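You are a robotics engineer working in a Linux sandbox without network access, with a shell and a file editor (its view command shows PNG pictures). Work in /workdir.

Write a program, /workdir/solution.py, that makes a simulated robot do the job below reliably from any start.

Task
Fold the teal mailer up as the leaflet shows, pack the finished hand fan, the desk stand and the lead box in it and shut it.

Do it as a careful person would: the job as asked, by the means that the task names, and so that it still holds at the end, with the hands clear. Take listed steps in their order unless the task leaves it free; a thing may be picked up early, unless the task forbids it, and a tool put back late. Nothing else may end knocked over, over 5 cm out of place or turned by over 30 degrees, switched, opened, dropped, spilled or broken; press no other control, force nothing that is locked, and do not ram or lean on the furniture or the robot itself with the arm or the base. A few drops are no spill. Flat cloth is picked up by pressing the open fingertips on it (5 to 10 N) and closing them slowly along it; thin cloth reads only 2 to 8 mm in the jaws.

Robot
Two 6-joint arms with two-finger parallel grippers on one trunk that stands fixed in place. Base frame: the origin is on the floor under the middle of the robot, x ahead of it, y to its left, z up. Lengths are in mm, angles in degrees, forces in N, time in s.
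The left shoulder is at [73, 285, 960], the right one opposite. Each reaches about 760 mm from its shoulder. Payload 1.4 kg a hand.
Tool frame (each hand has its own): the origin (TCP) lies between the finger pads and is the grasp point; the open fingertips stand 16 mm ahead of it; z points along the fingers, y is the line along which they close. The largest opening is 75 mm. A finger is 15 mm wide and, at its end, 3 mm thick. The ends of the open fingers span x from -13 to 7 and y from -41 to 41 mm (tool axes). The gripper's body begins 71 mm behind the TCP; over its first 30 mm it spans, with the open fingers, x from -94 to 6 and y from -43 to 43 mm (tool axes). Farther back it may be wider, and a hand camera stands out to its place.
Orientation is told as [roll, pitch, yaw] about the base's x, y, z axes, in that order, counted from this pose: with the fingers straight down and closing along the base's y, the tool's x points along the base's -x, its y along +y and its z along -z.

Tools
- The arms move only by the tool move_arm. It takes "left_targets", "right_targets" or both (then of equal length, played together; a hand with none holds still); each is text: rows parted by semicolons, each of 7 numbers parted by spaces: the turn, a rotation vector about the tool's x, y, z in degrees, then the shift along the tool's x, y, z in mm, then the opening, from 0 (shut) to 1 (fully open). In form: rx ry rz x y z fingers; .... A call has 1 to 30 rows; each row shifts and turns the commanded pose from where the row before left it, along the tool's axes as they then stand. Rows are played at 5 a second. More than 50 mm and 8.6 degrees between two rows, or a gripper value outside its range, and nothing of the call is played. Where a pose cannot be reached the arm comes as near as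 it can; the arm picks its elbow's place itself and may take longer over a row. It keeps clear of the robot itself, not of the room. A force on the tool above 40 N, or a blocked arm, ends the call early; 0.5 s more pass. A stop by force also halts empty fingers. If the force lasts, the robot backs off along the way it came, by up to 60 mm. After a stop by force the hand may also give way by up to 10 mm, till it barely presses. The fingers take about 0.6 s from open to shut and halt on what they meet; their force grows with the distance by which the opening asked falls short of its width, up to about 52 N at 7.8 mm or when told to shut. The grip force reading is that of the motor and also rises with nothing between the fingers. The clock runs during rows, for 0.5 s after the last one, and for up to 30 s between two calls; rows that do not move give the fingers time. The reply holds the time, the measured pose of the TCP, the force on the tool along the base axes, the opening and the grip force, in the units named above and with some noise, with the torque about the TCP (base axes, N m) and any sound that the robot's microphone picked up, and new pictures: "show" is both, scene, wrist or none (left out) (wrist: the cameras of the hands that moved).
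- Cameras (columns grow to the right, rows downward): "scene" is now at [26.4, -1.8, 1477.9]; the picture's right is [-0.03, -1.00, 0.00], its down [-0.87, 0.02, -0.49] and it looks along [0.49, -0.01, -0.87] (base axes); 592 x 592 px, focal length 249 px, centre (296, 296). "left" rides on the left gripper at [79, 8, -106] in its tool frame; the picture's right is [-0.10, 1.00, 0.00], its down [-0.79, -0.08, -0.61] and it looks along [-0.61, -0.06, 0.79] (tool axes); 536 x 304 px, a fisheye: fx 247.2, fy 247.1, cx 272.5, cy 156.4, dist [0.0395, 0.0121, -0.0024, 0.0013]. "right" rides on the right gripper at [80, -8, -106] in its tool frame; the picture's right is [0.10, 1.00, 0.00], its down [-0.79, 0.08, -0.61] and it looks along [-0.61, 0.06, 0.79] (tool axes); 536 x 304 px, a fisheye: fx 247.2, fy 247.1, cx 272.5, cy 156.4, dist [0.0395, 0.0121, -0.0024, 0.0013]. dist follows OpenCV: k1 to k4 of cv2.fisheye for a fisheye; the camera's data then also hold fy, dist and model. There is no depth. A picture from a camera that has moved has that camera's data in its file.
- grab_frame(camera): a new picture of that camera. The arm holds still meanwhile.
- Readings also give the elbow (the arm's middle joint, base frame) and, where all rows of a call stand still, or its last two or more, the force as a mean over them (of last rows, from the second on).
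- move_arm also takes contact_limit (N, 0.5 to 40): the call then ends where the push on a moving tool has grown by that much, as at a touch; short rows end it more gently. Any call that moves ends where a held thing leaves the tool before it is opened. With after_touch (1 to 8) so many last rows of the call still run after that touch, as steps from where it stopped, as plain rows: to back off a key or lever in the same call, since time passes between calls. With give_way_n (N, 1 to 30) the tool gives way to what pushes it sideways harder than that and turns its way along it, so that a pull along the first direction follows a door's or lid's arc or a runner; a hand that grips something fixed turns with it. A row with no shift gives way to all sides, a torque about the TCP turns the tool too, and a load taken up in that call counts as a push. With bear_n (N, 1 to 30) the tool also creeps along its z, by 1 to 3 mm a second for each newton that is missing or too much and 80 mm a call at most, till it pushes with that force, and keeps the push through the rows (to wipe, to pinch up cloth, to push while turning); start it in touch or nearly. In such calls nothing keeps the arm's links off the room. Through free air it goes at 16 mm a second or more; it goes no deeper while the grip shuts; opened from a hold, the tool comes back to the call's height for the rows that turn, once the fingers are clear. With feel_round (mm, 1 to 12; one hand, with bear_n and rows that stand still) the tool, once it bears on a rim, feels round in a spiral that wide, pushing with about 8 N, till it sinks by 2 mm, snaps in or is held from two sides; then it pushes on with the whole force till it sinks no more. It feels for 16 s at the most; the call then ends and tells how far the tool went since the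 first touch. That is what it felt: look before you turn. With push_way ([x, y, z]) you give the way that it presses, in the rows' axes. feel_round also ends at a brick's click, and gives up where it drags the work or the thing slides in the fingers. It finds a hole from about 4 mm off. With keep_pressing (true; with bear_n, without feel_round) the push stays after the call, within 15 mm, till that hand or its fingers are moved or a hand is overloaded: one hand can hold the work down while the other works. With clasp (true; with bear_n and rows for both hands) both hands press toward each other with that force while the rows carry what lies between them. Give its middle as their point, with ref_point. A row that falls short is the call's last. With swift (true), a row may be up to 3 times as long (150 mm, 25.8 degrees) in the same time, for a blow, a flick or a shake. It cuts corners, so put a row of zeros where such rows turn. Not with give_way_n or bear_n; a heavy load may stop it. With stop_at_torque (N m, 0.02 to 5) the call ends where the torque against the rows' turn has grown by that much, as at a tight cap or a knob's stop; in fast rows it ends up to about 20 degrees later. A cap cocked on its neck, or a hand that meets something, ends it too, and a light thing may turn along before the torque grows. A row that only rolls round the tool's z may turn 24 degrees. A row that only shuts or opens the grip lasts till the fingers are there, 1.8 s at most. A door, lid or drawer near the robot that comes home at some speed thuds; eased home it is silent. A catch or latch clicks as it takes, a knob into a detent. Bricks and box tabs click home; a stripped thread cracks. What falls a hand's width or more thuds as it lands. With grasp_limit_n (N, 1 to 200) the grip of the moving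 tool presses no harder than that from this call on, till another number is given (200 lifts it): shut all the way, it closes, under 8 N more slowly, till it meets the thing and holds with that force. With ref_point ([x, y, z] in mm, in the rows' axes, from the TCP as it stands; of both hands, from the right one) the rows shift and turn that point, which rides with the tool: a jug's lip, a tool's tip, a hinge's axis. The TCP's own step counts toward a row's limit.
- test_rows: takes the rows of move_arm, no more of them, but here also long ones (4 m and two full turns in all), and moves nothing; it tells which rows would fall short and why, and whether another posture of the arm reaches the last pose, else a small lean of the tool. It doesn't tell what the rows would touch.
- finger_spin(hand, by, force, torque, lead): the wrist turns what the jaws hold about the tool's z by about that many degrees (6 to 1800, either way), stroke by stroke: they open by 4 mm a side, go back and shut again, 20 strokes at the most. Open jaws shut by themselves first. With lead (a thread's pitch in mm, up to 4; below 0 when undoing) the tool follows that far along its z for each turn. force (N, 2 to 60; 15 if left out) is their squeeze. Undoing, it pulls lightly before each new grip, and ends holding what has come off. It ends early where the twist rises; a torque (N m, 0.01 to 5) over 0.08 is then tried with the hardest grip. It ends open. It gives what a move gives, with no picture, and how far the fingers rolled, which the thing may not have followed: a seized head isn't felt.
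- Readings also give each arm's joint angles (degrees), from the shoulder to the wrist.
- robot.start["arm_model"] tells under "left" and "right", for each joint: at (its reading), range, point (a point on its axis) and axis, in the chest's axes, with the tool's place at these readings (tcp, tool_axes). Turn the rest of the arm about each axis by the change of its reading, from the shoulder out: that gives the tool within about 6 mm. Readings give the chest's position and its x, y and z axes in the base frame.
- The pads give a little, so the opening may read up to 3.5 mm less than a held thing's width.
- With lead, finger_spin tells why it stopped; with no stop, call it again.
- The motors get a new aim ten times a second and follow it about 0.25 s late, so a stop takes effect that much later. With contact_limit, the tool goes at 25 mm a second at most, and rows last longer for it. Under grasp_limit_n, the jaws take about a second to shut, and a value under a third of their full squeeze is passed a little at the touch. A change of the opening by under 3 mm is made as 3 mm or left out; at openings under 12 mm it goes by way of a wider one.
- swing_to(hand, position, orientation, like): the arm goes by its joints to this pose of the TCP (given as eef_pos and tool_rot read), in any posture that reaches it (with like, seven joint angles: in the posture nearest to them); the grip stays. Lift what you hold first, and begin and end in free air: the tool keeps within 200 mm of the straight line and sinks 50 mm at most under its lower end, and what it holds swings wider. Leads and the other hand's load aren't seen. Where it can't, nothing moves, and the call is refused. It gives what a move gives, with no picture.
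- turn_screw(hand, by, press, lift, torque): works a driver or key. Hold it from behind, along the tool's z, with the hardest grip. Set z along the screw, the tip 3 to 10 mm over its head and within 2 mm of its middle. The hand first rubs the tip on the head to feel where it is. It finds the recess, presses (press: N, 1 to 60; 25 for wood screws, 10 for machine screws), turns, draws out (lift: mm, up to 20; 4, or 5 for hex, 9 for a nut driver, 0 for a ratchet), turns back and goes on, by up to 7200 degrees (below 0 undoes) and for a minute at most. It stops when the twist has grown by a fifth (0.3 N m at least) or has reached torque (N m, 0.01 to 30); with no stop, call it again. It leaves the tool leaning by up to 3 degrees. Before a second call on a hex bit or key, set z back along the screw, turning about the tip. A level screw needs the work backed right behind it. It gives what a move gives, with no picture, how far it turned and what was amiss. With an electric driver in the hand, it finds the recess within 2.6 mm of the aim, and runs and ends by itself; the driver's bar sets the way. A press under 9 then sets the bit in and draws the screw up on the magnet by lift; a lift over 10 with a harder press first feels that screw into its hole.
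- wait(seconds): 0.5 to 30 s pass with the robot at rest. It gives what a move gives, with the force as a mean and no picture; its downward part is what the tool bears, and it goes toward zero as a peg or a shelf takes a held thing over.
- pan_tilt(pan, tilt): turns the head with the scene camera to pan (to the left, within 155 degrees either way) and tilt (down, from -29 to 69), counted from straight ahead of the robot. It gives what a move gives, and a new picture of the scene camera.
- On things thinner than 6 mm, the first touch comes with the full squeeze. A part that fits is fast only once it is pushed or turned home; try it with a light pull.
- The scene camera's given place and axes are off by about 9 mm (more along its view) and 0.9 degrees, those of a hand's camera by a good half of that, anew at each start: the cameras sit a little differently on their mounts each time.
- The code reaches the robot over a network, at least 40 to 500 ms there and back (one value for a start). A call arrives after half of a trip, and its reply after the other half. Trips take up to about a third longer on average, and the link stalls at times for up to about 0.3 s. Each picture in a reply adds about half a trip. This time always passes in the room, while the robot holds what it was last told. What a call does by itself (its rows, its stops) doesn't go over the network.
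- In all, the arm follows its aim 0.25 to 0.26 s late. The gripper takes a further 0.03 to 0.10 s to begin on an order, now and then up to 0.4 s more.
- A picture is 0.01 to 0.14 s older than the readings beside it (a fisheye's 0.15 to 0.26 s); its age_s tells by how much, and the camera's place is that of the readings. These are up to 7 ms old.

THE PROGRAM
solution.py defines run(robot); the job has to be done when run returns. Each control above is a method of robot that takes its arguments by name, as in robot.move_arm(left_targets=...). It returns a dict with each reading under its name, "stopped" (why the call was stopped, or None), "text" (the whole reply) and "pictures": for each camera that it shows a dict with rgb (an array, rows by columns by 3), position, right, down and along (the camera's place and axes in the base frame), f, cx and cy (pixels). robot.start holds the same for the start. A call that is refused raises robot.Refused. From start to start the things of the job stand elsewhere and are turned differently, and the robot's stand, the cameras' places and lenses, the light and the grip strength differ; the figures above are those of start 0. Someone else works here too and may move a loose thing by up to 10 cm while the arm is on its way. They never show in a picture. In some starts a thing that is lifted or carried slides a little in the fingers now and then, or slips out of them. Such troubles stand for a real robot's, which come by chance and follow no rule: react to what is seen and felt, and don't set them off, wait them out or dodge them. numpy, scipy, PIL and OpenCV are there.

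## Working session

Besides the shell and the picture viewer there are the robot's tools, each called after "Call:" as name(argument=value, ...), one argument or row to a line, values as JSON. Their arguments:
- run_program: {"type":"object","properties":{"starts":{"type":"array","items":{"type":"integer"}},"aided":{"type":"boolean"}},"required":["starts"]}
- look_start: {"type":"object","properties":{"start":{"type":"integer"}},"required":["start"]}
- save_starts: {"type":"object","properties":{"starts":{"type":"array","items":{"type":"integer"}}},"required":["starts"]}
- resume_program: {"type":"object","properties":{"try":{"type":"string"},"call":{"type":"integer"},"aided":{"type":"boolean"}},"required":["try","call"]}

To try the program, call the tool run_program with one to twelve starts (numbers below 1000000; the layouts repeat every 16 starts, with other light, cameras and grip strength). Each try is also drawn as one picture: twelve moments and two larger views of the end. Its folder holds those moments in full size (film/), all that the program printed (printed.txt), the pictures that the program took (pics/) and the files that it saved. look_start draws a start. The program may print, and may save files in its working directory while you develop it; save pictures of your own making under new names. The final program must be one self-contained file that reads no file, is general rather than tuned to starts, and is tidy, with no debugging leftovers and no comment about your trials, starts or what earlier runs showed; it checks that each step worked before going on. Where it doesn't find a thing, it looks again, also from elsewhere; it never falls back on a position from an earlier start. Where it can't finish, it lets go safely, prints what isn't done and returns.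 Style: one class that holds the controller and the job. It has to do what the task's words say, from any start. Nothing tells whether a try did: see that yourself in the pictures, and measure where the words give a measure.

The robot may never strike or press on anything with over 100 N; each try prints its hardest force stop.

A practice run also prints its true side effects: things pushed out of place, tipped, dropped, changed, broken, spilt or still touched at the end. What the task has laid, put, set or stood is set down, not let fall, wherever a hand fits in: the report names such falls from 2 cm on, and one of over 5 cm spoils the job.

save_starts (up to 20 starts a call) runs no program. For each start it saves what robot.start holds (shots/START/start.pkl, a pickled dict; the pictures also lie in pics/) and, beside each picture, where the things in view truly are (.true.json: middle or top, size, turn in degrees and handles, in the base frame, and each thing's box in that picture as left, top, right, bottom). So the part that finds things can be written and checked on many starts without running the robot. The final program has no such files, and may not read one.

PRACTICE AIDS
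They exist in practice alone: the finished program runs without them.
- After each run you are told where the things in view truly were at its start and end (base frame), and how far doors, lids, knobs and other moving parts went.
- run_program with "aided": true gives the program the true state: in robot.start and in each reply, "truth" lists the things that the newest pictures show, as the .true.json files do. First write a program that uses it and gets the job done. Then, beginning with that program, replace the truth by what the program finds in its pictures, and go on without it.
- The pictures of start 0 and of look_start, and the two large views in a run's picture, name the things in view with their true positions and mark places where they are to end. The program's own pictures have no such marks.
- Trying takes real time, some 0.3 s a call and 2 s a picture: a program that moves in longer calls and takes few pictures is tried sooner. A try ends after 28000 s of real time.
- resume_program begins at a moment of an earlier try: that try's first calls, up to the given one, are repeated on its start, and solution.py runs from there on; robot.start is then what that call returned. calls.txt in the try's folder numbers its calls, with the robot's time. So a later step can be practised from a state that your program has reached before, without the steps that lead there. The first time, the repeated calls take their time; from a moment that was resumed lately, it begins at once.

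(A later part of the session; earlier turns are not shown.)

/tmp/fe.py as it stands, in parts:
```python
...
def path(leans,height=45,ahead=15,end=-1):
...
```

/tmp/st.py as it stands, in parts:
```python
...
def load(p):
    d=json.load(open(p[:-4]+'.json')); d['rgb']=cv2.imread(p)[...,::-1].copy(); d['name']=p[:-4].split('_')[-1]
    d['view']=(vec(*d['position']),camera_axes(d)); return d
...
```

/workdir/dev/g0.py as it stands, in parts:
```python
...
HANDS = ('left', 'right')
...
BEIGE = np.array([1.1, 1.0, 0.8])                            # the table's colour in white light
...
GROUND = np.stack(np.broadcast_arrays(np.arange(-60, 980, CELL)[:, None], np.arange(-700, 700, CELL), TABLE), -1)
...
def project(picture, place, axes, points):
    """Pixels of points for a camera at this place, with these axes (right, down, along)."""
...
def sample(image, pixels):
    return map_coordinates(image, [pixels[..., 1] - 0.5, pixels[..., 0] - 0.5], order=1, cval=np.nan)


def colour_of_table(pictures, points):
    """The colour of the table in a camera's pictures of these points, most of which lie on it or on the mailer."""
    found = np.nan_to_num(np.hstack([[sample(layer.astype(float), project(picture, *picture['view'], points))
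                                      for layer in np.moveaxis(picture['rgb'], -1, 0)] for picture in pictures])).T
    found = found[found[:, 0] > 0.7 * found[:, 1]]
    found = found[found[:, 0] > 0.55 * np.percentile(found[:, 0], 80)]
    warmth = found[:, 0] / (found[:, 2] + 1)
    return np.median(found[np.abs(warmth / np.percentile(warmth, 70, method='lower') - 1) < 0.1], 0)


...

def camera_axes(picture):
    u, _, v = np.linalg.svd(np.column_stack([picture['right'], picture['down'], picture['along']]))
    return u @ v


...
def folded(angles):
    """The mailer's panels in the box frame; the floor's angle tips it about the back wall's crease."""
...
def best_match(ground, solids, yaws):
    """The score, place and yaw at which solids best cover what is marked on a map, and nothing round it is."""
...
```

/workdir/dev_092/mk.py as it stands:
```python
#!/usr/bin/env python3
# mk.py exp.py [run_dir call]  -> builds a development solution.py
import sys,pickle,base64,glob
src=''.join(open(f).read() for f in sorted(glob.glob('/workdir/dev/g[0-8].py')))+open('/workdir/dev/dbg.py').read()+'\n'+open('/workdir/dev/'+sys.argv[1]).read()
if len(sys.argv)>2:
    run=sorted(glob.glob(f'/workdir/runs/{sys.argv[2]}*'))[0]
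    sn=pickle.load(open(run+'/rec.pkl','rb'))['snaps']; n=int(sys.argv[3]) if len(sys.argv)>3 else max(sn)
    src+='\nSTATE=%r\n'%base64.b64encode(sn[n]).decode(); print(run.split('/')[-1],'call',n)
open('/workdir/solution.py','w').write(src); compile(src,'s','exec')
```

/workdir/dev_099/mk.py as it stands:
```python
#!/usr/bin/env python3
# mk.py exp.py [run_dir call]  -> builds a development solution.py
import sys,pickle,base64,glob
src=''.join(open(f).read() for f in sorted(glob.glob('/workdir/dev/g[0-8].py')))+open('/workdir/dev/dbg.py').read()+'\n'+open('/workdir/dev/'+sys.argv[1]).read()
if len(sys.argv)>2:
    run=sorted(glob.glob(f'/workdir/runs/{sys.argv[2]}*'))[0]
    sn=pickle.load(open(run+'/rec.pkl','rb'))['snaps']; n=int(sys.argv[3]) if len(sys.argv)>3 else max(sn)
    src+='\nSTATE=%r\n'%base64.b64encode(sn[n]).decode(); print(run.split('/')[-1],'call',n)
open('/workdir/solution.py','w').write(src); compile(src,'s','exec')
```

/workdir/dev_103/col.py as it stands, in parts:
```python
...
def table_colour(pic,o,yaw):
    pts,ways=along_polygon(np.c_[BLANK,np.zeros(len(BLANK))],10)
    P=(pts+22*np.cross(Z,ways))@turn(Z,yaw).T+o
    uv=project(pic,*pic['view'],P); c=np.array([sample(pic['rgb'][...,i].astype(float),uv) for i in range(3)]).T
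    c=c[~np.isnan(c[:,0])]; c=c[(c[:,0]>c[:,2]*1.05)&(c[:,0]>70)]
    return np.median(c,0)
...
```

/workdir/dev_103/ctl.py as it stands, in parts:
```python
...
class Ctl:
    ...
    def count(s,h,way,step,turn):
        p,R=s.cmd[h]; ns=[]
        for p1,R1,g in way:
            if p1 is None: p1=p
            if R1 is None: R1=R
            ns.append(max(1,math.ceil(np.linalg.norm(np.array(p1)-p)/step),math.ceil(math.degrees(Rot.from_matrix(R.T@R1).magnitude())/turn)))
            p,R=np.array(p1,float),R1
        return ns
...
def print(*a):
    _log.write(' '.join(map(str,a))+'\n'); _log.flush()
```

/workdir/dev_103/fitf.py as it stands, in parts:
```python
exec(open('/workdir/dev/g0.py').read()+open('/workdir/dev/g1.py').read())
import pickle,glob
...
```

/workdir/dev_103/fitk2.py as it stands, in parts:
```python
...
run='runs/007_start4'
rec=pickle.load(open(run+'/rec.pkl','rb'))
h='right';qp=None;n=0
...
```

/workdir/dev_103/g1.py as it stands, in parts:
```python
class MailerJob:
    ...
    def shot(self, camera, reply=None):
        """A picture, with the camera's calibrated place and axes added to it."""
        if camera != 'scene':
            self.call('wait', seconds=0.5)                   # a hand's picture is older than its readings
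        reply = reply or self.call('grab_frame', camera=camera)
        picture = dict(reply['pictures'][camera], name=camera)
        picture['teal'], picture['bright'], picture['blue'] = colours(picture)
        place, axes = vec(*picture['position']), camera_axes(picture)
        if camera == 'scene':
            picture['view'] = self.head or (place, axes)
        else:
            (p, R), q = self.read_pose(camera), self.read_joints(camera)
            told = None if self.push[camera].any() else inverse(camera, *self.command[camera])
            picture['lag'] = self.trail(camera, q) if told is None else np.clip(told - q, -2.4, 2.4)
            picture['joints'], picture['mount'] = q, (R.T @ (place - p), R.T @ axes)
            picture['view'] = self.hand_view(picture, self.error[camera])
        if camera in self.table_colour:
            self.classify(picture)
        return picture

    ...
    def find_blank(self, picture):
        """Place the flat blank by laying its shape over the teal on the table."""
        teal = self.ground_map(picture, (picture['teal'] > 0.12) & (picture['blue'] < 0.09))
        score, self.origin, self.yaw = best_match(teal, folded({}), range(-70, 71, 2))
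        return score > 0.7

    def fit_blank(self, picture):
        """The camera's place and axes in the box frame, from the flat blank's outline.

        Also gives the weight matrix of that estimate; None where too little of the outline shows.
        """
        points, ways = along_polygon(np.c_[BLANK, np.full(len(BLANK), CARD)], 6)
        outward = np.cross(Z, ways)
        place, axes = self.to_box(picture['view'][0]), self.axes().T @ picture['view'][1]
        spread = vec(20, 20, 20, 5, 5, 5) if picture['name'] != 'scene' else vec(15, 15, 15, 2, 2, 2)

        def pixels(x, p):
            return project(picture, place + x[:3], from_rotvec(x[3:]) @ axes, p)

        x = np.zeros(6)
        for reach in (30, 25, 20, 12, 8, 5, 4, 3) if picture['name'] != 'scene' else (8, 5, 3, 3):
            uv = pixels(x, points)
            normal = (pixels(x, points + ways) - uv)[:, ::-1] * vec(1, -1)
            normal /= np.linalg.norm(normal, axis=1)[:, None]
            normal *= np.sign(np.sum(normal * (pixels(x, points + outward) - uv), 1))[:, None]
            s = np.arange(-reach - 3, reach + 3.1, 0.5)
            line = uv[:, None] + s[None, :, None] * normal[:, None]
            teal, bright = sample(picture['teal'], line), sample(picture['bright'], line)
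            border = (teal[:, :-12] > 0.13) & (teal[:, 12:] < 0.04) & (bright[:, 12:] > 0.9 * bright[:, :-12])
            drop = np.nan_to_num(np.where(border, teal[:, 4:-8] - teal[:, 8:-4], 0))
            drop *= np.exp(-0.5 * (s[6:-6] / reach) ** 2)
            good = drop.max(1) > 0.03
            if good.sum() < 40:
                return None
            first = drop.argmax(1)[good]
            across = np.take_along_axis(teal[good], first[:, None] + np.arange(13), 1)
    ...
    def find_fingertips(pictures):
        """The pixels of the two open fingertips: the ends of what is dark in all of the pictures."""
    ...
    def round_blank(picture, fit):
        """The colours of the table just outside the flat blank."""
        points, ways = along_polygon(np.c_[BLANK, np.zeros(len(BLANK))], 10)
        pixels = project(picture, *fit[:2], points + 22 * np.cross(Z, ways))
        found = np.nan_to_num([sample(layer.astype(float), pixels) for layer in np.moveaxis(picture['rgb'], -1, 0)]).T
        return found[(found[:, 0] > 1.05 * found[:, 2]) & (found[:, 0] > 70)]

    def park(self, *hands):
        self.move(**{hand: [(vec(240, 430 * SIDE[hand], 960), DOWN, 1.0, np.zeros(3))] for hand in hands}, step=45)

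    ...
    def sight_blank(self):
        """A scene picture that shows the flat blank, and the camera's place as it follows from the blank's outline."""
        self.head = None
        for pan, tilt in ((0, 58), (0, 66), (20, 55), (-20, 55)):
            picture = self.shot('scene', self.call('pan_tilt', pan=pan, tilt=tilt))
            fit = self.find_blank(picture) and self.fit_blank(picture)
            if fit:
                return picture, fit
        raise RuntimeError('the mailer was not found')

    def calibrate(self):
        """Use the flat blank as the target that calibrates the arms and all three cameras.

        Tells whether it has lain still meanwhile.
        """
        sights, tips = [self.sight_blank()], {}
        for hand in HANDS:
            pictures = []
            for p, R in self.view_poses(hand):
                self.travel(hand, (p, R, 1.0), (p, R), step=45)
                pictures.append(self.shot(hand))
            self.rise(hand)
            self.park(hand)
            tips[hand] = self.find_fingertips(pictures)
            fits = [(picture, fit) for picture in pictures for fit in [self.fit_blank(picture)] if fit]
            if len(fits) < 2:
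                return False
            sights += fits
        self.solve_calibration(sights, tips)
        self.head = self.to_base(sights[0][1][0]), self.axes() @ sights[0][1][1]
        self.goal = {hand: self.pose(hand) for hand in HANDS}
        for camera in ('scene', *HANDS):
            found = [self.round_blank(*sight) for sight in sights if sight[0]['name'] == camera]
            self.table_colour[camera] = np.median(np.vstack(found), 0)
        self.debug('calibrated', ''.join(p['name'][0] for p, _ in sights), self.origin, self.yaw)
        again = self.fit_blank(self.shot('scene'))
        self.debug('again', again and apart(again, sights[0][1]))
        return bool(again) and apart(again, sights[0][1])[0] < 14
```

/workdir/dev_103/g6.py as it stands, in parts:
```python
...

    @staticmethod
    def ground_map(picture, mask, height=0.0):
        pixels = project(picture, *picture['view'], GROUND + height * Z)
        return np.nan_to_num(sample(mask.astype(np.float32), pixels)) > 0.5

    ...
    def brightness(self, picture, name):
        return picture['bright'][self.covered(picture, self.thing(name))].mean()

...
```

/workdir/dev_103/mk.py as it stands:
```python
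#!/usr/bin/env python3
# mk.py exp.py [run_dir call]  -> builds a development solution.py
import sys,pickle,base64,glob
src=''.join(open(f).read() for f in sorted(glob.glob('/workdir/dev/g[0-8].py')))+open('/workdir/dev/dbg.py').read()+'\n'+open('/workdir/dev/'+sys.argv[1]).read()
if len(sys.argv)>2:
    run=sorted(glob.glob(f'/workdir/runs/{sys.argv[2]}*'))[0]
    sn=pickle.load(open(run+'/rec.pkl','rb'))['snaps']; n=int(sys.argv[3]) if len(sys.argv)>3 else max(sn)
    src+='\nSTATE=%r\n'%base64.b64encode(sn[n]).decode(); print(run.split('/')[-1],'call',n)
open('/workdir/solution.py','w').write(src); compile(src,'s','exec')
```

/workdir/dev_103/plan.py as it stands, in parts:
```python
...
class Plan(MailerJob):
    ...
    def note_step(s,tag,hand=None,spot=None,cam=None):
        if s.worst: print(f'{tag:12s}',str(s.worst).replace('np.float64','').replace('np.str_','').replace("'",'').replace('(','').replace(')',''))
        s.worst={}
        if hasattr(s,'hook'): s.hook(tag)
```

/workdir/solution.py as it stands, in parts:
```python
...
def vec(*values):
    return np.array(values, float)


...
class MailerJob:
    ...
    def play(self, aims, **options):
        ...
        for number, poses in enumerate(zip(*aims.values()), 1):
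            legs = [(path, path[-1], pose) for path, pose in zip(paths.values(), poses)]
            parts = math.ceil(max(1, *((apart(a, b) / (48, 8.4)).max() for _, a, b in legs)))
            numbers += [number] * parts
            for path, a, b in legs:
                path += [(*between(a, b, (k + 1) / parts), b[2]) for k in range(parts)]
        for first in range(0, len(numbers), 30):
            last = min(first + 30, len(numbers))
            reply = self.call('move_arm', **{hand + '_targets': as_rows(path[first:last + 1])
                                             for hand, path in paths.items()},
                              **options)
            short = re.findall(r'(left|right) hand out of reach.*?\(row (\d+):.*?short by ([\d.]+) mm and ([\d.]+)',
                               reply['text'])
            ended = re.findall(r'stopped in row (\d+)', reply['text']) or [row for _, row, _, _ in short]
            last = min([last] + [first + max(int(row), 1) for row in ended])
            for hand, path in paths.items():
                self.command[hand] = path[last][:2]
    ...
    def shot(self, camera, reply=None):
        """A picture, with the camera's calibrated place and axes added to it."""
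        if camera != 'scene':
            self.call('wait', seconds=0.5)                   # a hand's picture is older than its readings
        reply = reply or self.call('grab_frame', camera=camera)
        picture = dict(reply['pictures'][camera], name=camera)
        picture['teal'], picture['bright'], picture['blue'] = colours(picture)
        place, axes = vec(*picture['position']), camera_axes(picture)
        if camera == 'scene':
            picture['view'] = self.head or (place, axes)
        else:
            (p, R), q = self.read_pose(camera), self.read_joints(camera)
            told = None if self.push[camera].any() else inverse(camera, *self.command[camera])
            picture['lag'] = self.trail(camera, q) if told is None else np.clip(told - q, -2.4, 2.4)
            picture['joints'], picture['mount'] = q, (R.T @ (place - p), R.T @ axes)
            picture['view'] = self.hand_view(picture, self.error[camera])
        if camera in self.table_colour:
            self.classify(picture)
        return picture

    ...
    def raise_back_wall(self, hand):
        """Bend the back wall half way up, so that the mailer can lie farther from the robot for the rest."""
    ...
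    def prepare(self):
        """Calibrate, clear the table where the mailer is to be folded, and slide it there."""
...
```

```bash
cd /workdir; python3 - <<'E'
def sub(f,a,b):
    s=open(f).read(); assert s.count(a)==1,(f,a,s.count(a)); open(f,'w').write(s.replace(a,b))
s=open('dev/g0.py').read()
a=s.index('def colour_of_table'); b=s.index('def camera_axes')
s=s[:a]+'''def colour_of_table(pictures):
    """The table's colour in one camera's pictures: the warm one that is common in front of the robot."""
    points = GROUND[90:175:2, 88:263:2].reshape(-1, 3)
    found = np.nan_to_num(np.hstack([[sample(layer.astype(float), project(picture, *picture['view'], points))
                                      for layer in np.moveaxis(picture['rgb'], -1, 0)] for picture in pictures])).T
    found = found[found[:, 0] > 0.7 * found[:, 1]]
    found = found[found[:, 0] > 0.55 * np.percentile(found[:, 0], 80)]
    warmth = found[:, 0] / (found[:, 2] + 1)
    return np.median(found[np.abs(warmth / np.percentile(warmth, 70, method='lower') - 1) < 0.1], 0)


def colours(picture, table):
    """How teal, how bright and how blue each pixel is, without the cast that shows in the table's colour."""
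    rgb = cv2.GaussianBlur(picture['rgb'].astype(np.float32), (0, 0), 0.7)
    r, g, b = np.moveaxis(rgb * BEIGE * table[1] / table, -1, 0)
    return (g - r) / (g + r + 20), (r + g + b) / 3, (b - g) / (b + g + 20)


'''+s[b:]
open('dev/g0.py','w').write(s)
sub('dev/g1.py',"        picture['teal'], picture['bright'], picture['blue'] = colours(picture)\n","")
sub('dev/g1.py',"        teal = self.ground_map(picture, (picture['teal'] > 0.12) & (picture['blue'] < 0.09))\n        score, self.origin, self.yaw = best_match(teal, folded({}), range(-70, 71, 2))\n",
"        teal, _, blue = colours(picture, self.table_colour['scene'])\n        card = self.ground_map(picture, (teal > 0.12) & (blue < 0.09))\n        score, self.origin, self.yaw = best_match(card, folded({}), range(-70, 71, 2))\n")
sub('dev/g1.py',"        outward = np.cross(Z, ways)\n","        outward, layers = np.cross(Z, ways), colours(picture, self.table_colour[picture['name']])\n")
sub('dev/g1.py',"sample(picture['teal'], line), sample(picture['bright'], line)","sample(layers[0], line), sample(layers[1], line)")
s=open('dev/g1.py').read()
a=s.index('    @staticmethod\n    def round_blank'); b=s.index('    def park(')
open('dev/g1.py','w').write(s[:a]+s[b:])
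sub('dev/g1.py',"            fit = self.find_blank(picture) and","            self.table_colour['scene'] = colour_of_table([picture])\n            fit = self.find_blank(picture) and")
sub('dev/g1.py',"            tips[hand] = self.find_fingertips(pictures)\n","            tips[hand], self.table_colour[hand] = self.find_fingertips(pictures), colour_of_table(pictures)\n")
sub('dev/g1.py',"""        for camera in ('scene', *HANDS):
            found = [self.round_blank(*sight) for sight in sights if sight[0]['name'] == camera]
            self.table_colour[camera] = np.median(np.vstack(found), 0)
""","")
sub('dev/g6.py',"picture['bright'][self.covered","picture['rgb'][self.covered")
E
python3 dev/final.py /tmp/new.py
cat > /tmp/st2.py <<'E'
import glob,json,sys,cv2,numpy as np,warnings
sys.path[:0]=['/workdir','/tmp']
import solution_103 as O, new as N
from st import load
def job(M):
    j=M.MailerJob.__new__(M.MailerJob); j.table_colour={}; j.angles={}; return j
idx=lambda t:np.array([(t[1]-t[0])/(t[1]+t[0]),(t[2]-t[1])/(t[2]+t[1])])
seen=set()
dirs=sorted(glob.glob('runs/104_*'))+sorted(glob.glob('runs/103_*'))
for d in dirs[int(sys.argv[1])::2]:
    st=d.split('start')[1]; o,n=job(O),job(N); out=[]
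    for cam in ('scene','left','right'):
        ps=sorted(glob.glob(f'{d}/pics/*_{cam}.png')); ps=ps[1:2] if cam=='scene' else ps[2:10]
        P=[load(p) for p in ps]
        for p in P: p['teal'],p['bright'],p['blue']=O.colours(p)
        n.table_colour[cam]=N.colour_of_table(P)
        if cam=='scene':
            assert o.find_blank(P[0]) and n.find_blank(P[0])
        fo=[o.fit_blank(p) for p in P]; fn=[n.fit_blank(p) for p in P]
        ring=[o.round_blank(p,f) for p,f in zip(P,fn) if f]; ring=np.median(np.vstack(ring),0)
        dd=[np.linalg.norm(a[0]-b[0]) for a,b in zip(fo,fn) if a and b] or [0]
        out.append(f"{cam[0]} {sum(map(bool,fo))}->{sum(map(bool,fn))} d={np.median(dd):.1f}/{max(dd):.1f} c={np.round(idx(n.table_colour[cam])-idx(ring),3)}")
    print(st,' | '.join(out),flush=True)
E
(python3 /tmp/st2.py 0 > /tmp/o0 2>&1 & python3 /tmp/st2.py 1 > /tmp/o1 2>&1; wait); cat /tmp/o0 /tmp/o1
```

```text
unused methods set() unused attrs set()
unknown self. set()
unused top set()
1887 lines; longest [119, 120, 120, 120, 120] over 120: 0
112 s 1->1 d=0.4/0.4 c=[-0.001  0.001] | l 8->8 d=0.2/1.1 c=[-0.01  -0.001] | r 8->8 d=0.0/0.2 c=[-0.007 -0.003]
114 s 1->1 d=0.1/0.1 c=[-0.001 -0.004] | l 8->8 d=0.0/0.8 c=[-0.007 -0.005] | r 8->8 d=0.0/0.2 c=[-0.005 -0.001]
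208 s 1->1 d=0.7/0.7 c=[-0.     0.003] | l 8->8 d=0.2/0.8 c=[-0.005 -0.003] | r 8->8 d=0.1/1.0 c=[-0.005  0.001]
numpy/_core/fromnumeric.py:3860: RuntimeWarning: Mean of empty slice.
  return _methods._mean(a, axis=axis, dtype=dtype,
numpy/_core/_methods.py:136: RuntimeWarning: invalid value encountered in divide
  ret = um.true_divide(
210 s 1->1 d=0.2/0.2 c=[ 0.    -0.001] | l 8->8 d=0.0/0.3 c=[-0.013 -0.004] | r 0->8 d=0.0/0.0 c=[nan nan]
219 s 1->1 d=0.0/0.0 c=[-0.003 -0.004] | l 8->8 d=0.0/0.0 c=[-0.008 -0.003] | r 8->8 d=0.1/0.2 c=[-0.012 -0.006]
223 s 1->1 d=0.0/0.0 c=[-0.001 -0.002] | l 8->8 d=0.0/0.1 c=[-0.005 -0.001] | r 8->8 d=0.0/0.0 c=[-0.002 -0.004]
100 s 1->1 d=0.1/0.1 c=[-0.001 -0.004] | l 8->8 d=0.1/1.7 c=[-0.003 -0.003] | r 8->8 d=0.1/0.4 c=[-0.003 -0.003]
102 s 1->1 d=0.0/0.0 c=[-0.001 -0.002] | l 8->8 d=0.1/0.3 c=[-0.014 -0.005] | r 8->8 d=0.0/0.4 c=[-0.003 -0.001]
104 s 1->1 d=0.1/0.1 c=[-0.001 -0.003] | l 8->8 d=0.0/0.1 c=[-0.003 -0.001] | r 8->8 d=0.0/0.2 c=[-0.014 -0.003]
106 s 1->1 d=0.1/0.1 c=[-0.004 -0.001] | l 8->8 d=0.0/0.0 c=[-0.011 -0.   ] | r 8->8 d=0.1/0.8 c=[-0.009 -0.002]
108 s 1->1 d=0.0/0.0 c=[ 0.001 -0.001] | l 8->8 d=0.0/0.2 c=[-0.005 -0.003] | r 8->8 d=0.0/0.2 c=[-0.01 -0.  ]
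110 s 1->1 d=0.0/0.0 c=[-0.001 -0.004] | l 8->8 d=0.0/0.3 c=[-0.005 -0.005] | r 8->8 d=0.0/0.0 c=[-0.006 -0.002]
113 s 1->1 d=0.0/0.0 c=[-0.    -0.003] | l 8->8 d=0.0/0.0 c=[-0.004 -0.005] | r 8->8 d=0.1/0.3 c=[-0.009 -0.002]
115 s 1->1 d=0.4/0.4 c=[-0. -0.] | l 8->8 d=0.1/0.5 c=[-0.007 -0.007] | r 8->8 d=0.0/0.0 c=[-0.01  -0.004]
209 s 1->1 d=0.1/0.1 c=[-0.001 -0.001] | l 8->8 d=0.1/0.2 c=[-0.009 -0.007] | r 8->8 d=0.0/0.2 c=[-0.009  0.001]
211 s 1->1 d=0.1/0.1 c=[-0.001  0.002] | l 8->8 d=0.0/0.1 c=[-0.012 -0.007] | r 8->8 d=0.1/0.4 c=[-0.013 -0.007]
221 s 1->1 d=0.0/0.0 c=[-0.002 -0.003] | l 8->8 d=0.0/0.2 c=[-0.002 -0.001] | r 8->8 d=0.0/0.1 c=[-0.008 -0.007]
63 s 1->1 d=0.0/0.0 c=[0.002 0.002] | l 8->8 d=0.0/0.1 c=[-0.006 -0.003] | r 8->8 d=0.0/0.1 c=[ 0.    -0.003]
101 s 1->1 d=0.1/0.1 c=[-0.003  0.001] | l 8->8 d=0.0/0.1 c=[-0.013 -0.003] | r 8->8 d=0.0/0.4 c=[-0.008  0.   ]
103 s 1->1 d=0.0/0.0 c=[-0.001  0.002] | l 8->8 d=0.0/0.1 c=[-0.006 -0.002] | r 8->8 d=0.0/0.1 c=[-0.022 -0.01 ]
105 s 1->1 d=0.3/0.3 c=[-0.001 -0.004] | l 8->8 d=0.1/0.7 c=[-0.003 -0.002] | r 8->8 d=0.0/0.2 c=[-0.007 -0.006]
107 s 1->1 d=0.3/0.3 c=[ 0.001 -0.003] | l 8->8 d=0.1/0.2 c=[-0.006 -0.007] | r 8->8 d=0.1/0.3 c=[-0.009 -0.005]
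109 s 1->1 d=0.2/0.2 c=[-0.001 -0.003] | l 8->8 d=0.0/0.1 c=[-0.002 -0.001] | r 8->8 d=0.0/0.1 c=[-0.012 -0.007]
111 s 1->1 d=0.0/0.0 c=[-0.002 -0.004] | l 8->8 d=0.0/0.5 c=[-0.006 -0.003] | r 8->8 d=0.0/0.0 c=[-0.005  0.   ]
```

```bash
cd /workdir
cat > dev/e70.py <<'E'
def exp(s):
    s.prepare(); s.raise_back_wall(s.first); s.note_step('end','left')
E
sed 's#/workdir/dev/g#/workdir/dev_103/g#' dev/mk.py > /tmp/mk103.py; python3 /tmp/mk103.py e70.py; grep -c round_blank solution.py; cat dev/lg.sh
```

```text
2
#!/bin/bash
# lg.sh RUNPREFIX [tail n] [grep pattern]
for d in $(ls -d /workdir/runs/$1 2>/dev/null || ls -d /workdir/runs/$1*); do echo "#### $(basename $d)"; 
cat $d/log.txt | grep -E "${3:-.}" | tail -${2:-1000} | sed -E 's/ +/ /g; s/\[ /[/g; s/(-?[0-9]+)\.[0-9]? /\1 /g; s/(-?[0-9]+)\.[0-9]? ?\]/\1]/g; s/ r=[0-9.]+//; s/ 74[0-9] / /' | { if [ -n "$S" ]; then sed -E 's/ (fw|l[fb]e|liw|low|lwt|r[fb]e|riw|row|rwt|tab.)=[-0-9.,]*//g'; else cat; fi; } | cut -c1-${W:-190}; done
```

Call:
run_program(
  starts=[208,224,240],
  aided=true,
)

```text
start 208: the program ran to its end; ended at 301 s after 168 calls; force stops 1, the hardest at 40 N; side effects: fan box left dust is still touched; fan box right side is still touched; picture: runs/105_start208/film.png
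truly, at the start (base frame, mm): teal mailer middle [402.0, -107.0, 741.0], turned -88.0 degrees; finished hand fan middle [641.0, 224.0, 762.0], turned 95.0 degrees; teal mailer inside top [406.0, -107.0, 743.0], turned -88.0 degrees; desk stand middle [478.0, -407.0, 753.0], turned -51.0 degrees; lead box middle [575.0, -397.0, 751.0], turned 175.0 degrees; teal mailer left front ear middle [303.0, 29.0, 741.0], turned to -0.0 degrees (shut 90.0, open 0.0); teal mailer front wall middle [306.0, -109.0, 741.0], turned to 0.0 degrees (shut 90.0, open 0.0); teal mailer left outer wall middle [398.0, 39.0, 741.0], turned to 0.0 degrees (shut 90.0, open 0.0); teal mailer left wall top middle [397.0, 75.0, 741.0], turned to 0.0 degrees (shut 90.0, open 0.0); teal mailer left inner wall middle [396.0, 110.0, 741.0], turned to 0.0 degrees (shut 90.0, open 0.0); teal mailer left back ear middle [493.0, 35.0, 741.0], turned to 0.0 degrees (shut 90.0, open 0.0); teal mailer back wall middle [499.0, -104.0, 741.0], turned to -0.0 degrees (shut 90.0, open 0.0); teal mailer right front ear middle [311.0, -248.0, 741.0], turned to -0.0 degrees (shut 90.0, open 0.0); teal mailer right outer wall middle [406.0, -253.0, 741.0], turned to 0.0 degrees (shut 90.0, open 0.0); teal mailer left lid wing middle [591.0, 25.0, 741.0], turned to 0.0 degrees (shut 90.0, open 0.0); teal mailer right wall top middle [407.0, -288.0, 741.0], turned to 0.0 degrees (shut 90.0, open 0.0)
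truly, at the end (base frame, mm): teal mailer middle [398.0, -69.0, 741.0], turned -92.0 degrees; finished hand fan middle [519.0, 318.0, 762.0], turned 90.0 degrees; teal mailer inside top [402.0, -69.0, 743.0], turned -92.0 degrees; desk stand middle [625.0, -324.0, 753.0], turned 0.0 degrees; lead box middle [575.0, -397.0, 751.0], turned 175.0 degrees; teal mailer left lid wing middle [559.0, 49.0, 829.0], turned to 22.0 degrees (shut 90.0, open 0.0); teal mailer right wall top middle [391.0, -250.0, 741.0], turned to 1.1 degrees (shut 90.0, open 0.0); teal mailer right outer wall middle [392.0, -215.0, 741.0], turned to -0.1 degrees (shut 90.0, open 0.0); teal mailer right inner wall middle [389.0, -286.0, 742.0], turned to -0.0 degrees (shut 90.0, open 0.0); teal mailer left back ear middle [494.0, 66.0, 759.0], turned to 0.1 degrees (shut 90.0, open 0.0); teal mailer right front ear middle [298.0, -203.0, 742.0], turned to 1.3 degrees (shut 90.0, open 0.0); teal mailer right back ear middle [482.0, -211.0, 759.0], turned to 1.3 degrees (shut 90.0, open 0.0); teal mailer lid middle [560.0, -75.0, 822.0], turned to 13.4 degrees (shut 90.0, open 0.0); teal mailer back wall middle [490.0, -72.0, 759.0], turned to 32.9 degrees (shut 90.0, open 0.0); teal mailer left outer wall middle [404.0, 77.0, 741.0], turned to 0.0 degrees (shut 90.0, open 0.0); teal mailer tuck flap middle [623.0, -78.0, 888.0], turned to 0.1 degrees (shut 90.0, open 0.0)
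truly, parts that move: teal mailer left front ear turns from 90 (shut) to 0 (open) degrees: -0 at the start, -0 to -0 on the way, 0 at the end; teal mailer front wall turns from 90 (shut) to 0 (open) degrees: 0 at the start, 0 to 0 on the way, 0 at the end; teal mailer left outer wall turns from 90 (shut) to 0 (open) degrees: 0 at the start, 0 to 0 on the way, 0 at the end; teal mailer left wall top turns from 90 (shut) to 0 (open) degrees: 0 at the start, 0 to 0.3 on the way, 0.3 at the end; teal mailer left inner wall turns from 90 (shut) to 0 (open) degrees: 0 at the start, 0 to 0 on the way, -0 at the end; teal mailer left back ear turns from 90 (shut) to 0 (open) degrees: 0 at the start, 0 to 0.2 on the way, 0.1 at the end; teal mailer back wall turns from 90 (shut) to 0 (open) degrees: -0 at the start, -0.1 to 50.8 on the way, 32.9 at the end; teal mailer right front ear turns from 90 (shut) to 0 (open) degrees: -0 at the start, -0 to 2.6 on the way, 1.3 at the end

start 224: the program ran to its end; ended at 316 s after 187 calls; force stops 0; side effects: fan box right side is still touched; picture: runs/105_start224/film.png
truly, at the start (base frame, mm): teal mailer middle [402.0, -107.0, 741.0], turned -88.0 degrees; finished hand fan middle [641.0, 224.0, 762.0], turned 95.0 degrees; teal mailer inside top [406.0, -107.0, 743.0], turned -88.0 degrees; desk stand middle [478.0, -407.0, 753.0], turned -51.0 degrees; lead box middle [575.0, -397.0, 751.0], turned 175.0 degrees; teal mailer left front ear middle [303.0, 29.0, 741.0], turned to -0.0 degrees (shut 90.0, open 0.0); teal mailer front wall middle [306.0, -109.0, 741.0], turned to 0.0 degrees (shut 90.0, open 0.0); teal mailer left outer wall middle [398.0, 39.0, 741.0], turned to 0.0 degrees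 (shut 90.0, open 0.0); teal mailer left wall top middle [397.0, 75.0, 741.0], turned to 0.0 degrees (shut 90.0, open 0.0); teal mailer left inner wall middle [396.0, 110.0, 741.0], turned to 0.0 degrees (shut 90.0, open 0.0); teal mailer right front ear middle [311.0, -248.0, 741.0], turned to -0.0 degrees (shut 90.0, open 0.0); teal mailer right wall top middle [407.0, -288.0, 741.0], turned to 0.0 degrees (shut 90.0, open 0.0); teal mailer right outer wall middle [406.0, -253.0, 741.0], turned to 0.0 degrees (shut 90.0, open 0.0); teal mailer right inner wall middle [408.0, -324.0, 741.0], turned to 0.0 degrees (shut 90.0, open 0.0); teal mailer left back ear middle [493.0, 35.0, 741.0], turned to 0.0 degrees (shut 90.0, open 0.0); teal mailer back wall middle [499.0, -104.0, 741.0], turned to -0.0 degrees (shut 90.0, open 0.0)
truly, at the end (base frame, mm): teal mailer middle [431.0, -59.0, 742.0], turned -102.0 degrees; finished hand fan middle [518.0, 319.0, 762.0], turned 91.0 degrees; teal mailer inside top [435.0, -59.0, 743.0], turned -102.0 degrees; desk stand middle [648.0, -339.0, 753.0], turned 0.0 degrees; lead box middle [575.0, -397.0, 751.0], turned 175.0 degrees; teal mailer right wall top middle [394.0, -237.0, 741.0], turned to 2.2 degrees (shut 90.0, open 0.0); teal mailer right outer wall middle [402.0, -202.0, 741.0], turned to -0.1 degrees (shut 90.0, open 0.0); teal mailer right inner wall middle [387.0, -271.0, 743.0], turned to -0.0 degrees (shut 90.0, open 0.0); teal mailer left lid wing middle [633.0, 25.0, 795.0], turned to 30.3 degrees (shut 90.0, open 0.0); teal mailer right front ear middle [310.0, -175.0, 742.0], turned to 1.2 degrees (shut 90.0, open 0.0); teal mailer right back ear middle [495.0, -213.0, 751.0], turned to 1.2 degrees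 (shut 90.0, open 0.0); teal mailer left back ear middle [551.0, 58.0, 751.0], turned to 0.5 degrees (shut 90.0, open 0.0); teal mailer lid middle [612.0, -96.0, 783.0], turned to 5.0 degrees (shut 90.0, open 0.0); teal mailer left wall top middle [467.0, 119.0, 742.0], turned to -0.3 degrees (shut 90.0, open 0.0); teal mailer left inner wall middle [474.0, 154.0, 742.0], turned to -0.4 degrees (shut 90.0, open 0.0); teal mailer left outer wall middle [460.0, 84.0, 742.0], turned to 0.4 degrees (shut 90.0, open 0.0)
truly, parts that move: teal mailer left front ear turns from 90 (shut) to 0 (open) degrees: -0 at the start, -0 to -0 on the way, 0 at the end; teal mailer front wall turns from 90 (shut) to 0 (open) degrees: 0 at the start, 0 to 0 on the way, 0 at the end; teal mailer left outer wall turns from 90 (shut) to 0 (open) degrees: 0 at the start, -11.8 to 0.4 on the way, 0.4 at the end; teal mailer left wall top turns from 90 (shut) to 0 (open) degrees: 0 at the start, -3.6 to 0.3 on the way, -0.3 at the end; teal mailer left inner wall turns from 90 (shut) to 0 (open) degrees: 0 at the start, -0.4 to 0 on the way, -0.4 at the end; teal mailer right front ear turns from 90 (shut) to 0 (open) degrees: -0 at the start, -0 to 3.5 on the way, 1.2 at the end; teal mailer right wall top turns from 90 (shut) to 0 (open) degrees: 0 at the start, 0 to 4.1 on the way, 2.2 at the end; teal mailer right outer wall turns from 90 (shut) to 0 (open) degrees: 0 at the start, -0.1 to 4 on the way, -0.1 at the end

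start 240: the program ran to its end; ended at 269 s after 173 calls; force stops 0; side effects: fan box left dust is still touched; fan box right side is still touched; picture: runs/105_start240/film.png
truly, at the start (base frame, mm): teal mailer middle [402.0, -107.0, 741.0], turned -88.0 degrees; finished hand fan middle [641.0, 224.0, 762.0], turned 95.0 degrees; teal mailer inside top [406.0, -107.0, 743.0], turned -88.0 degrees; desk stand middle [478.0, -407.0, 753.0], turned -51.0 degrees; lead box middle [575.0, -397.0, 751.0], turned 175.0 degrees; teal mailer left front ear middle [303.0, 29.0, 741.0], turned to -0.0 degrees (shut 90.0, open 0.0); teal mailer right inner wall middle [408.0, -324.0, 741.0], turned to 0.0 degrees (shut 90.0, open 0.0); teal mailer right wall top middle [407.0, -288.0, 741.0], turned to 0.0 degrees (shut 90.0, open 0.0); teal mailer right front ear middle [311.0, -248.0, 741.0], turned to -0.0 degrees (shut 90.0, open 0.0); teal mailer right outer wall middle [406.0, -253.0, 741.0], turned to 0.0 degrees (shut 90.0, open 0.0); teal mailer left outer wall middle [398.0, 39.0, 741.0], turned to 0.0 degrees (shut 90.0, open 0.0); teal mailer front wall middle [306.0, -109.0, 741.0], turned to 0.0 degrees (shut 90.0, open 0.0); teal mailer left wall top middle [397.0, 75.0, 741.0], turned to 0.0 degrees (shut 90.0, open 0.0); teal mailer left inner wall middle [396.0, 110.0, 741.0], turned to 0.0 degrees (shut 90.0, open 0.0); teal mailer right back ear middle [501.0, -243.0, 741.0], turned to 0.0 degrees (shut 90.0, open 0.0); teal mailer left back ear middle [493.0, 35.0, 741.0], turned to 0.0 degrees (shut 90.0, open 0.0)
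truly, at the end (base frame, mm): teal mailer middle [404.0, -62.0, 741.0], turned -93.0 degrees; finished hand fan middle [525.0, 318.0, 762.0], turned 92.0 degrees; teal mailer inside top [408.0, -62.0, 743.0], turned -93.0 degrees; desk stand middle [637.0, -323.0, 753.0], turned -1.0 degrees; lead box middle [575.0, -397.0, 751.0], turned 175.0 degrees; teal mailer right wall top middle [394.0, -244.0, 741.0], turned to 2.1 degrees (shut 90.0, open 0.0); teal mailer right outer wall middle [396.0, -208.0, 741.0], turned to -0.1 degrees (shut 90.0, open 0.0); teal mailer right inner wall middle [392.0, -279.0, 743.0], turned to -0.0 degrees (shut 90.0, open 0.0); teal mailer left back ear middle [501.0, 71.0, 759.0], turned to 0.2 degrees (shut 90.0, open 0.0); teal mailer left lid wing middle [567.0, 54.0, 829.0], turned to 17.4 degrees (shut 90.0, open 0.0); teal mailer right front ear middle [301.0, -195.0, 742.0], turned to 1.3 degrees (shut 90.0, open 0.0); teal mailer right back ear middle [486.0, -205.0, 759.0], turned to 0.2 degrees (shut 90.0, open 0.0); teal mailer left outer wall middle [412.0, 84.0, 742.0], turned to 0.0 degrees (shut 90.0, open 0.0); teal mailer left wall top middle [414.0, 120.0, 742.0], turned to 0.3 degrees (shut 90.0, open 0.0); teal mailer back wall middle [495.0, -67.0, 760.0], turned to 34.9 degrees (shut 90.0, open 0.0); teal mailer lid middle [565.0, -71.0, 823.0], turned to 10.8 degrees (shut 90.0, open 0.0)
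truly, parts that move: teal mailer left front ear turns from 90 (shut) to 0 (open) degrees: -0 at the start, -0 to -0 on the way, 0 at the end; teal mailer right inner wall turns from 90 (shut) to 0 (open) degrees: 0 at the start, 0 to 0 on the way, -0 at the end; teal mailer right wall top turns from 90 (shut) to 0 (open) degrees: 0 at the start, 0 to 2.2 on the way, 2.1 at the end; teal mailer right front ear turns from 90 (shut) to 0 (open) degrees: -0 at the start, -0 to 2.2 on the way, 1.3 at the end; teal mailer right outer wall turns from 90 (shut) to 0 (open) degrees: 0 at the start, -0.1 to 2.3 on the way, -0.1 at the end; teal mailer left outer wall turns from 90 (shut) to 0 (open) degrees: 0 at the start, 0 to 0.1 on the way, 0 at the end; teal mailer front wall turns from 90 (shut) to 0 (open) degrees: 0 at the start, 0 to 0.1 on the way, 0.1 at the end; teal mailer left wall top turns from 90 (shut) to 0 (open) degrees: 0 at the start, 0 to 0.3 on the way, 0.3 at the end
```

```bash
cd /workdir; cp solution_103.py solution.py; W=230 dev/lg.sh 105 60; cat > dev/calls.py <<'E'
import pickle,sys,glob,numpy as np
sys.path.insert(0,'/workdir'); from solution_103 import *
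np.set_printoptions(precision=0, suppress=True, linewidth=200)
d=glob.glob('/workdir/runs/'+sys.argv[1])[0]; a,b=int(sys.argv[2]),int(sys.argv[3])
for r in pickle.load(open(d+'/rec.pkl','rb'))['rec']:
    if not a<=r['n']<=b: continue
    R=r['r']; T={t['name'].replace('teal mailer ',''):t for t in R.get('truth') or []}; m=T.get('teal mailer')
    if r['control']=='grab_frame' or not m: continue
    g=lambda n:f"{T[n]['now']:.0f}" if n in T else '-'
    s=f"{r['n']} {r['control'][:4]} box {m['centre'][0]:.0f} {m['centre'][1]:.0f} {m['yaw']+90:.0f} t{m['tilt']:.0f} bw={g('back wall')} lid={g('lid')} w={g('left lid wing')},{g('right lid wing')}"
    for h in HANDS:
        if h+'_targets' in r['args']: s+=f" |{h[0]} {vec(*R[h+'_eef_pos'])} e={vec(*R[h+'_eef_pos'])-r['goal'][h][0]} F={vec(*R[h+'_wrist_force'])} o={R[h+'_opening']}"
    print(s,(R.get('stopped') or '')[:40])
E
```

```text
#### 105_start208
calibrated slllllllrrrrrrrr [403 -107 ] 1.4235099582221318
again [1 0]
tie [1 -0 0 ] -0.5764900417778733
survey [385 -45 740] 812.0
 spot[61] hand fan scene [646 226 94] d= [3 2] -0 q 0.94 0.06
 spot[61] desk stand scene [479 -411 128] d= [0 -4] -0 q 0.93 0.08
 spot[61] lead box scene [578 -402 174] d= [2 -5] -0 q 0.77 0.05
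== MARK surveyed call 61 t 96.6
aside hand fan (0, -5, -20) [646 226 740] [524 320 740] 90
 spot[64] hand fan left [649 225 95] d= [7 1] 0 q 0.79 0.03
 spot[67] hand fan left [645 225 95] d= [2 2] 0 q 0.72 0.03
[71] shut: l [256 328 13] e=[1 -0 2] F=[-3 0 8 ] o=46.3
 seat[75] hand fan [-1 1 0] q 0.71 0.04 d= [5 -0 -1] tilt 2
 spot[81] hand fan left [527 320 89] d= [6 3] -0 q 0.79 0.02
[81] aside: l [105 421 86] e=[-5 1 -1] F=[2 0 -0] o=74.9
aside desk stand (1, -20, 0) [479 -411 ] [620 -328 740] -180
 spot[84] desk stand right [478 -407 129] d= [-0 0] 0 q 0.94 0.05
 spot[87] desk stand right [478 -408 128] d= [-0 -1] -0 q 0 0.04
[91] shut: r [67 -302 8 ] e=[-0 -1 1 ] F=[0 -1 0] o=43.0
 seat[95] desk stand [-0 -0 5] q 0 0.07 d= [1 1 1] tilt 3
 spot[101] desk stand right [628 -324 -180] d= [2 0] -0 q 0.94 0.05
[101] aside: r [183 -225 77] e=[-4 0 -3] F=[4 0 -0] o=74.9
 locate[104] d= [-1 0] 0 q 0.96 0.04 | box 402 -107 2 0 
== MARK cleared call 104 t 169.1
 locate[106] d= [-1 0] 0 q 0.95 0.04 | box 402 -107 2 0 
carried [394 -53 -2]
carried [385 -43 -3 ]
 locate[114] d= [0 0 ] 0 q 0.94 0.03 | box 391 -54 -2 0 
[114] slid: l [-16 208 110] e=[1 -2 0] F=[-0 0 -0] o=0.0
 locate[116] d= [0 0] 0 q 0.94 0.03 | box 391 -54 -2 0 
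[127] pried: l [209 147 28] e=[3 -4 4] F=[-0 7 -0] o=74.9
[128] left: l [210 163 24] e=[4 -5 2] F=[-4 0 0] o=74.9
 # 131 stopped in row 2 (left hand): at 40 N ; 
[136] scooped: l [202 144 29] e=[-3 14 -2] F=[-5 6 -0] o=30.0
[138] pinch: l [205 126 39] e=[-0 11 17 ] F=[-6 7 9] o=2.2
 locate[141] d= [-0 -1 ] 0 q 0.95 0.05 | box 397 -72 -3 0 lwing=54 
[147] bw 64: l [117 131 129] e=[3 9 -5] F=[2 3 -0] o=1.9
 locate[150] d= [-1 0] 0 q 0.93 0.03 back=18+2 lid=1+4 left_wing=31+3 | box 402 -73 -4 0 bw=18 lwing=31 
[153] wing again: l [197 112 87 ] e=[11 -0 26] F=[-5 -0 1] o=2.2
[154] bw 54 at 57 -1.1: l [165 124 147] e=[20 9 25 ] F=[6 1 0] o=2.2
[155] bw 72 at 72 -0.9: l [111 126 133 ] e=[5 11 -8] F=[3 3 -2] o=2.2
[156] bw 90 at 86 0.5: l [74 127 143] e=[10 11 -4] F=[4 4 0 ] o=2.2
[157] held: l [70 127 143] e=[7 11 -3] F=[4 3 -0] o=2.2
[158] back: l [160 125 110] e=[3 11 -3] F=[-4 3 1] o=2.2
 locate[160] d= [-1 -0 ] 0 q 0.93 0.03 back=18+16 lid=8-4 left_wing=19+4 | box 398 -69 -2 0 lwing=19 l=8 
 locate[162] d= [-1 0] 0 q 0.93 0.03 back=32+2 lid=8-5 left_wing=19+7 | box 398 -69 -2 0 bw=32 lwing=19 l=8 
[167] wing again: l [156 114 73] e=[2 -0 -1] F=[3 -0 1] o=2.2
[168 300s] end: l [156 114 73] e=[2 -0 -1] F=[3 -0 1] o=2 | box 398 -69 -2 0 bw=33 lwing=22 l=14 
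== MARK end call 168 t 300.1
#### 105_start224
calibrated slllllllrrrrrrrr [401 -105 ] 1.3725347079397527
again [0 0 ]
tie [-0 1 0 ] -0.6274652920602506
survey [385 -45 740] 808.0
 spot[61] hand fan scene [644 227 94] d= [4 2] -0 q 0.94 0.06
 spot[61] desk stand scene [477 -409 129] d= [-0 -3] 0 q 0.91 0.09
 spot[61] lead box scene [575 -400 174] d= [0 -4] -0 q 0.76 0.05
== MARK surveyed call 61 t 87.5
aside hand fan (0, -5, -20) [644 227 ] [524 320 740] 90
 spot[64] hand fan left [640 223 95] d= [0 -1] 0 q 0.77 0.03
 spot[67] hand fan left [642 224 95] d= [1 -0] 0 q 0.71 0.03
[71] shut: l [251 325 15] e=[4 0 4] F=[-1 0 6] o=46.2
 seat[75] hand fan [1 0 0] q 0.71 0.03 d= [0 -1 -1] tilt 1
 spot[81] hand fan left [520 317 90] d= [3 -2] -0 q 0.76 0.02
[81] aside: l [106 421 84] e=[-5 0 -2] F=[1 0 -1] o=75.0
aside desk stand (1, -25, 0) [477 -409 ] [640 -328 740] -180
 spot[84] desk stand right [478 -405 129] d= [1 0] 0 q 0.94 0.05
 spot[87] desk stand right [478 -407 128] d= [0 -1] -0 q 0.88 0.03
[91] shut: r [71 -302 9 ] e=[1 -1 2 ] F=[-1 0 0] o=42.9
 seat[95] desk stand [-4 0 5] q 0.84 0.05 d= [0 1 2] tilt 3
 spot[101] desk stand right [651 -338 -180 ] d= [4 -0] 0 q 0.94 0.05
[101] aside: r [203 -227 77] e=[-4 0 -2 ] F=[5 -0 0] o=75.0
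 locate[104] d= [-1 0] 0 q 0.96 0.04 | box 402 -107 2 0 
== MARK cleared call 104 t 155.6
 locate[106] d= [-1 0] 0 q 0.95 0.04 | box 402 -107 2 0 
carried [394 -51 -2]
carried [386 -44 -2]
 locate[114] d= [-0 -0] 1 q 0.94 0.04 | box 394 -56 -2 0 
[114] slid: l [-13 211 111] e=[4 -0 1] F=[-0 -0 -1 ] o=0.0
 locate[116] d= [-1 -0] 0 q 0.95 0.04 | box 394 -56 -2 0 
[127] pried: l [203 90 65] e=[-2 -61 40] F=[-5 1 -0] o=75.0
[128] left: l [211 163 22] e=[5 -5 0] F=[4 -1 -0] o=75.0
[134] scooped: l [212 118 47] e=[6 -12 15] F=[-5 2 0] o=30.3
 locate[138] d= [-1 0] 0 q 0.92 0.04 | box 394 -58 -1 0 
[144] scooped: l [202 121 35] e=[-3 -9 3] F=[3 -1 -1 ] o=30.3
 locate[148] d= [-0 0] 0 q 0.92 0.04 | box 393 -59 -1 0 
[155] pried: l [191 93 27] e=[-14 -59 2] F=[1 -0 0] o=74.4
[156] left: l [210 163 27 ] e=[4 -5 5] F=[-3 0 -0] o=74.4
[162] scooped: l [191 144 16] e=[-14 13 -15] F=[-2 2 -0] o=30.6
 locate[166] d= [-0 0] 0 q 0.92 0.04 | box 397 -57 -2 0 lwing=6 
[172] scooped: l [197 142 20] e=[-8 11 -11] F=[-1 3 0 ] o=30.0
[174] pinch: l [213 129 34] e=[7 14 11] F=[-4 5 7] o=3.3
 locate[177] d= [-0 -0] -0 q 0.95 0.05 | box 416 -63 -8 0 lwing=50 
[183] bw 64: l [117 132 132] e=[2 10 -2] F=[1 2 0] o=2.1
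 locate[186] d= [1 -0] 0 q 0.92 0.04 back=16+0 lid=-0+4 left_wing=50-22 | box 431 -59 -12 0 bw=16 rwt=2 
EXC RuntimeError('the left hand cannot reach [657 58 807]') ['run:2047', 'exp:2066', 'raise_back_wall:977', 'pinch_wing:927', 'go:745', 'move:432', 'aim:445', 'joints_for:390', 'within_reach:164']
== MARK end call 187 t 315.6
#### 105_start240
calibrated sllllllllrrrrrrrr [402 -107 ] 1.5428810056622464
again [0 0 ]
tie [0 -0 0 ] -0.4571189943377476
survey [385 -45 740] 808.0
 spot[61] hand fan scene [644 225 94] d= [2 1] -0 q 0.92 0.06
 spot[61] desk stand scene [479 -410 129] d= [0 -2] 0 q 0.93 0.07
 spot[61] lead box scene [577 -401 174] d= [1 -3] -0 q 0.77 0.05
== MARK surveyed call 61 t 78.2
aside hand fan (0, -5, -20) [644 225 ] [524 320 740] 90
 spot[64] hand fan left [663 173 95] d= [1 2 ] -0 q 0.92 0.04
 spot[67] hand fan scene [664 172 94] d= [2 1] -1 q 0.93 0.06
[67] aside: l [-149 541 203] e=[-0 -0 -0] F=[1 0 1] o=75.1
aside hand fan (0, -5, -25) [664 172 ] [524 320 740] 90
 spot[70] hand fan left [661 170 95] d= [-0 -0] -0 q 0.76 0.03
 spot[73] hand fan left [666 171 96] d= [4 0] 0 q 0.74 0.03
[77] shut: l [272 274 15] e=[7 1 3] F=[-5 1 7] o=46.6
 seat[81] hand fan [1 0 2] q 0.71 0.02 d= [1 1 0 ] tilt 4
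 spot[87] hand fan left [532 318 92 ] d= [6 0] -0 q 0.78 0.02
[87] aside: l [102 423 85] e=[-4 -1 -1] F=[2 -0 0] o=75.1
aside desk stand (1, -25, 0) [479 -410 ] [636 -328 740] -180
 spot[90] desk stand right [478 -406 129] d= [-0 1] 0 q 0.95 0.04
 spot[93] desk stand right [480 -409 129] d= [1 -1] 0 q 0.93 0.03
[96] shut: r [71 -302 10 ] e=[3 -2 3 ] F=[-1 0 0] o=41.8
 seat[100] desk stand [-1 3 4] q 0 0.02 d= [-1 -1 3] tilt 3
 spot[106] desk stand right [646 -322 -180] d= [8 1] 0 q 0.96 0.03
[106] aside: r [195 -225 80] e=[-4 0 -3] F=[4 -0 0 ] o=75.1
 locate[109] d= [-0 0] -0 q 0.97 0.03 | box 402 -107 2 0 
== MARK cleared call 109 t 152.3
 locate[111] d= [-0 0] -0 q 0.95 0.03 | box 402 -107 2 0 
carried [393 -53 -3 ]
carried [385 -43 -2]
 locate[119] d= [0 0] 0 q 0.95 0.03 | box 391 -55 -2 0 
[119] slid: l [-12 207 112] e=[6 -4 2] F=[-0 0 -0] o=0.0
 locate[121] d= [0 0] 0 q 0.95 0.03 | box 391 -55 -2 0 
[132] pried: l [202 90 62] e=[-4 -61 37] F=[-4 1 1] o=75.1
[133] left: l [207 165 18] e=[1 -3 -3] F=[4 -1 -1] o=75.1
[139] scooped: l [214 138 38] e=[8 8 6] F=[-3 4 -1] o=29.9
[142] pinch: l [208 122 35] e=[2 7 12] F=[-5 7 6] o=2.0
 locate[145] d= [-0 -1 ] 0 q 0.95 0.04 | box 402 -67 -4 0 lwing=55 
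[151] bw 64: l [116 130 127] e=[2 7 -7] F=[1 2 0] o=2.0
 locate[154] d= [-0 -0] 0 q 0.93 0.03 back=20-1 lid=0+4 left_wing=31+1 | box 409 -67 -5 0 bw=20 lwing=31 
[158] wing again: l [193 112 68] e=[5 -1 11] F=[1 -2 1] o=2.0
[159] bw 54 at 59 -2.0: l [160 119 152] e=[15 4 30] F=[5 0 1] o=2.0
[160] bw 72 at 73 -2.0: l [105 121 126] e=[-0 6 -13] F=[4 2 -2 ] o=2.0
[161] bw 90 at 87 -1.0: l [71 122 138] e=[7 6 -8 ] F=[4 1 -0] o=2.0
[162] held: l [68 121 138] e=[5 6 -7] F=[4 2 -0] o=2.0
[163] back: l [154 121 105] e=[-2 6 -8] F=[-3 2 1] o=2.0
 locate[165] d= [-1 -0] 0 q 0.93 0.03 back=20+13 lid=3-1 left_wing=18+4 | box 403 -62 -3 0 lwing=18 l=3 rwt=2 
 locate[167] d= [-1 -0] 0 q 0.93 0.03 back=33-0 lid=3-1 left_wing=18+4 | box 403 -62 -3 0 bw=33 lwing=18 l=3 rwt=2 
[172] wing again: l [146 115 54] e=[-11 -0 -17 ] F=[4 -0 -0] o=2.0
[173 269s] end: l [146 115 54] e=[-11 -0 -17 ] F=[4 -0 -0] o=2 | box 404 -62 -3 0 bw=35 lwing=17 l=11 rwt=2 
== MARK end call 173 t 268.9
```

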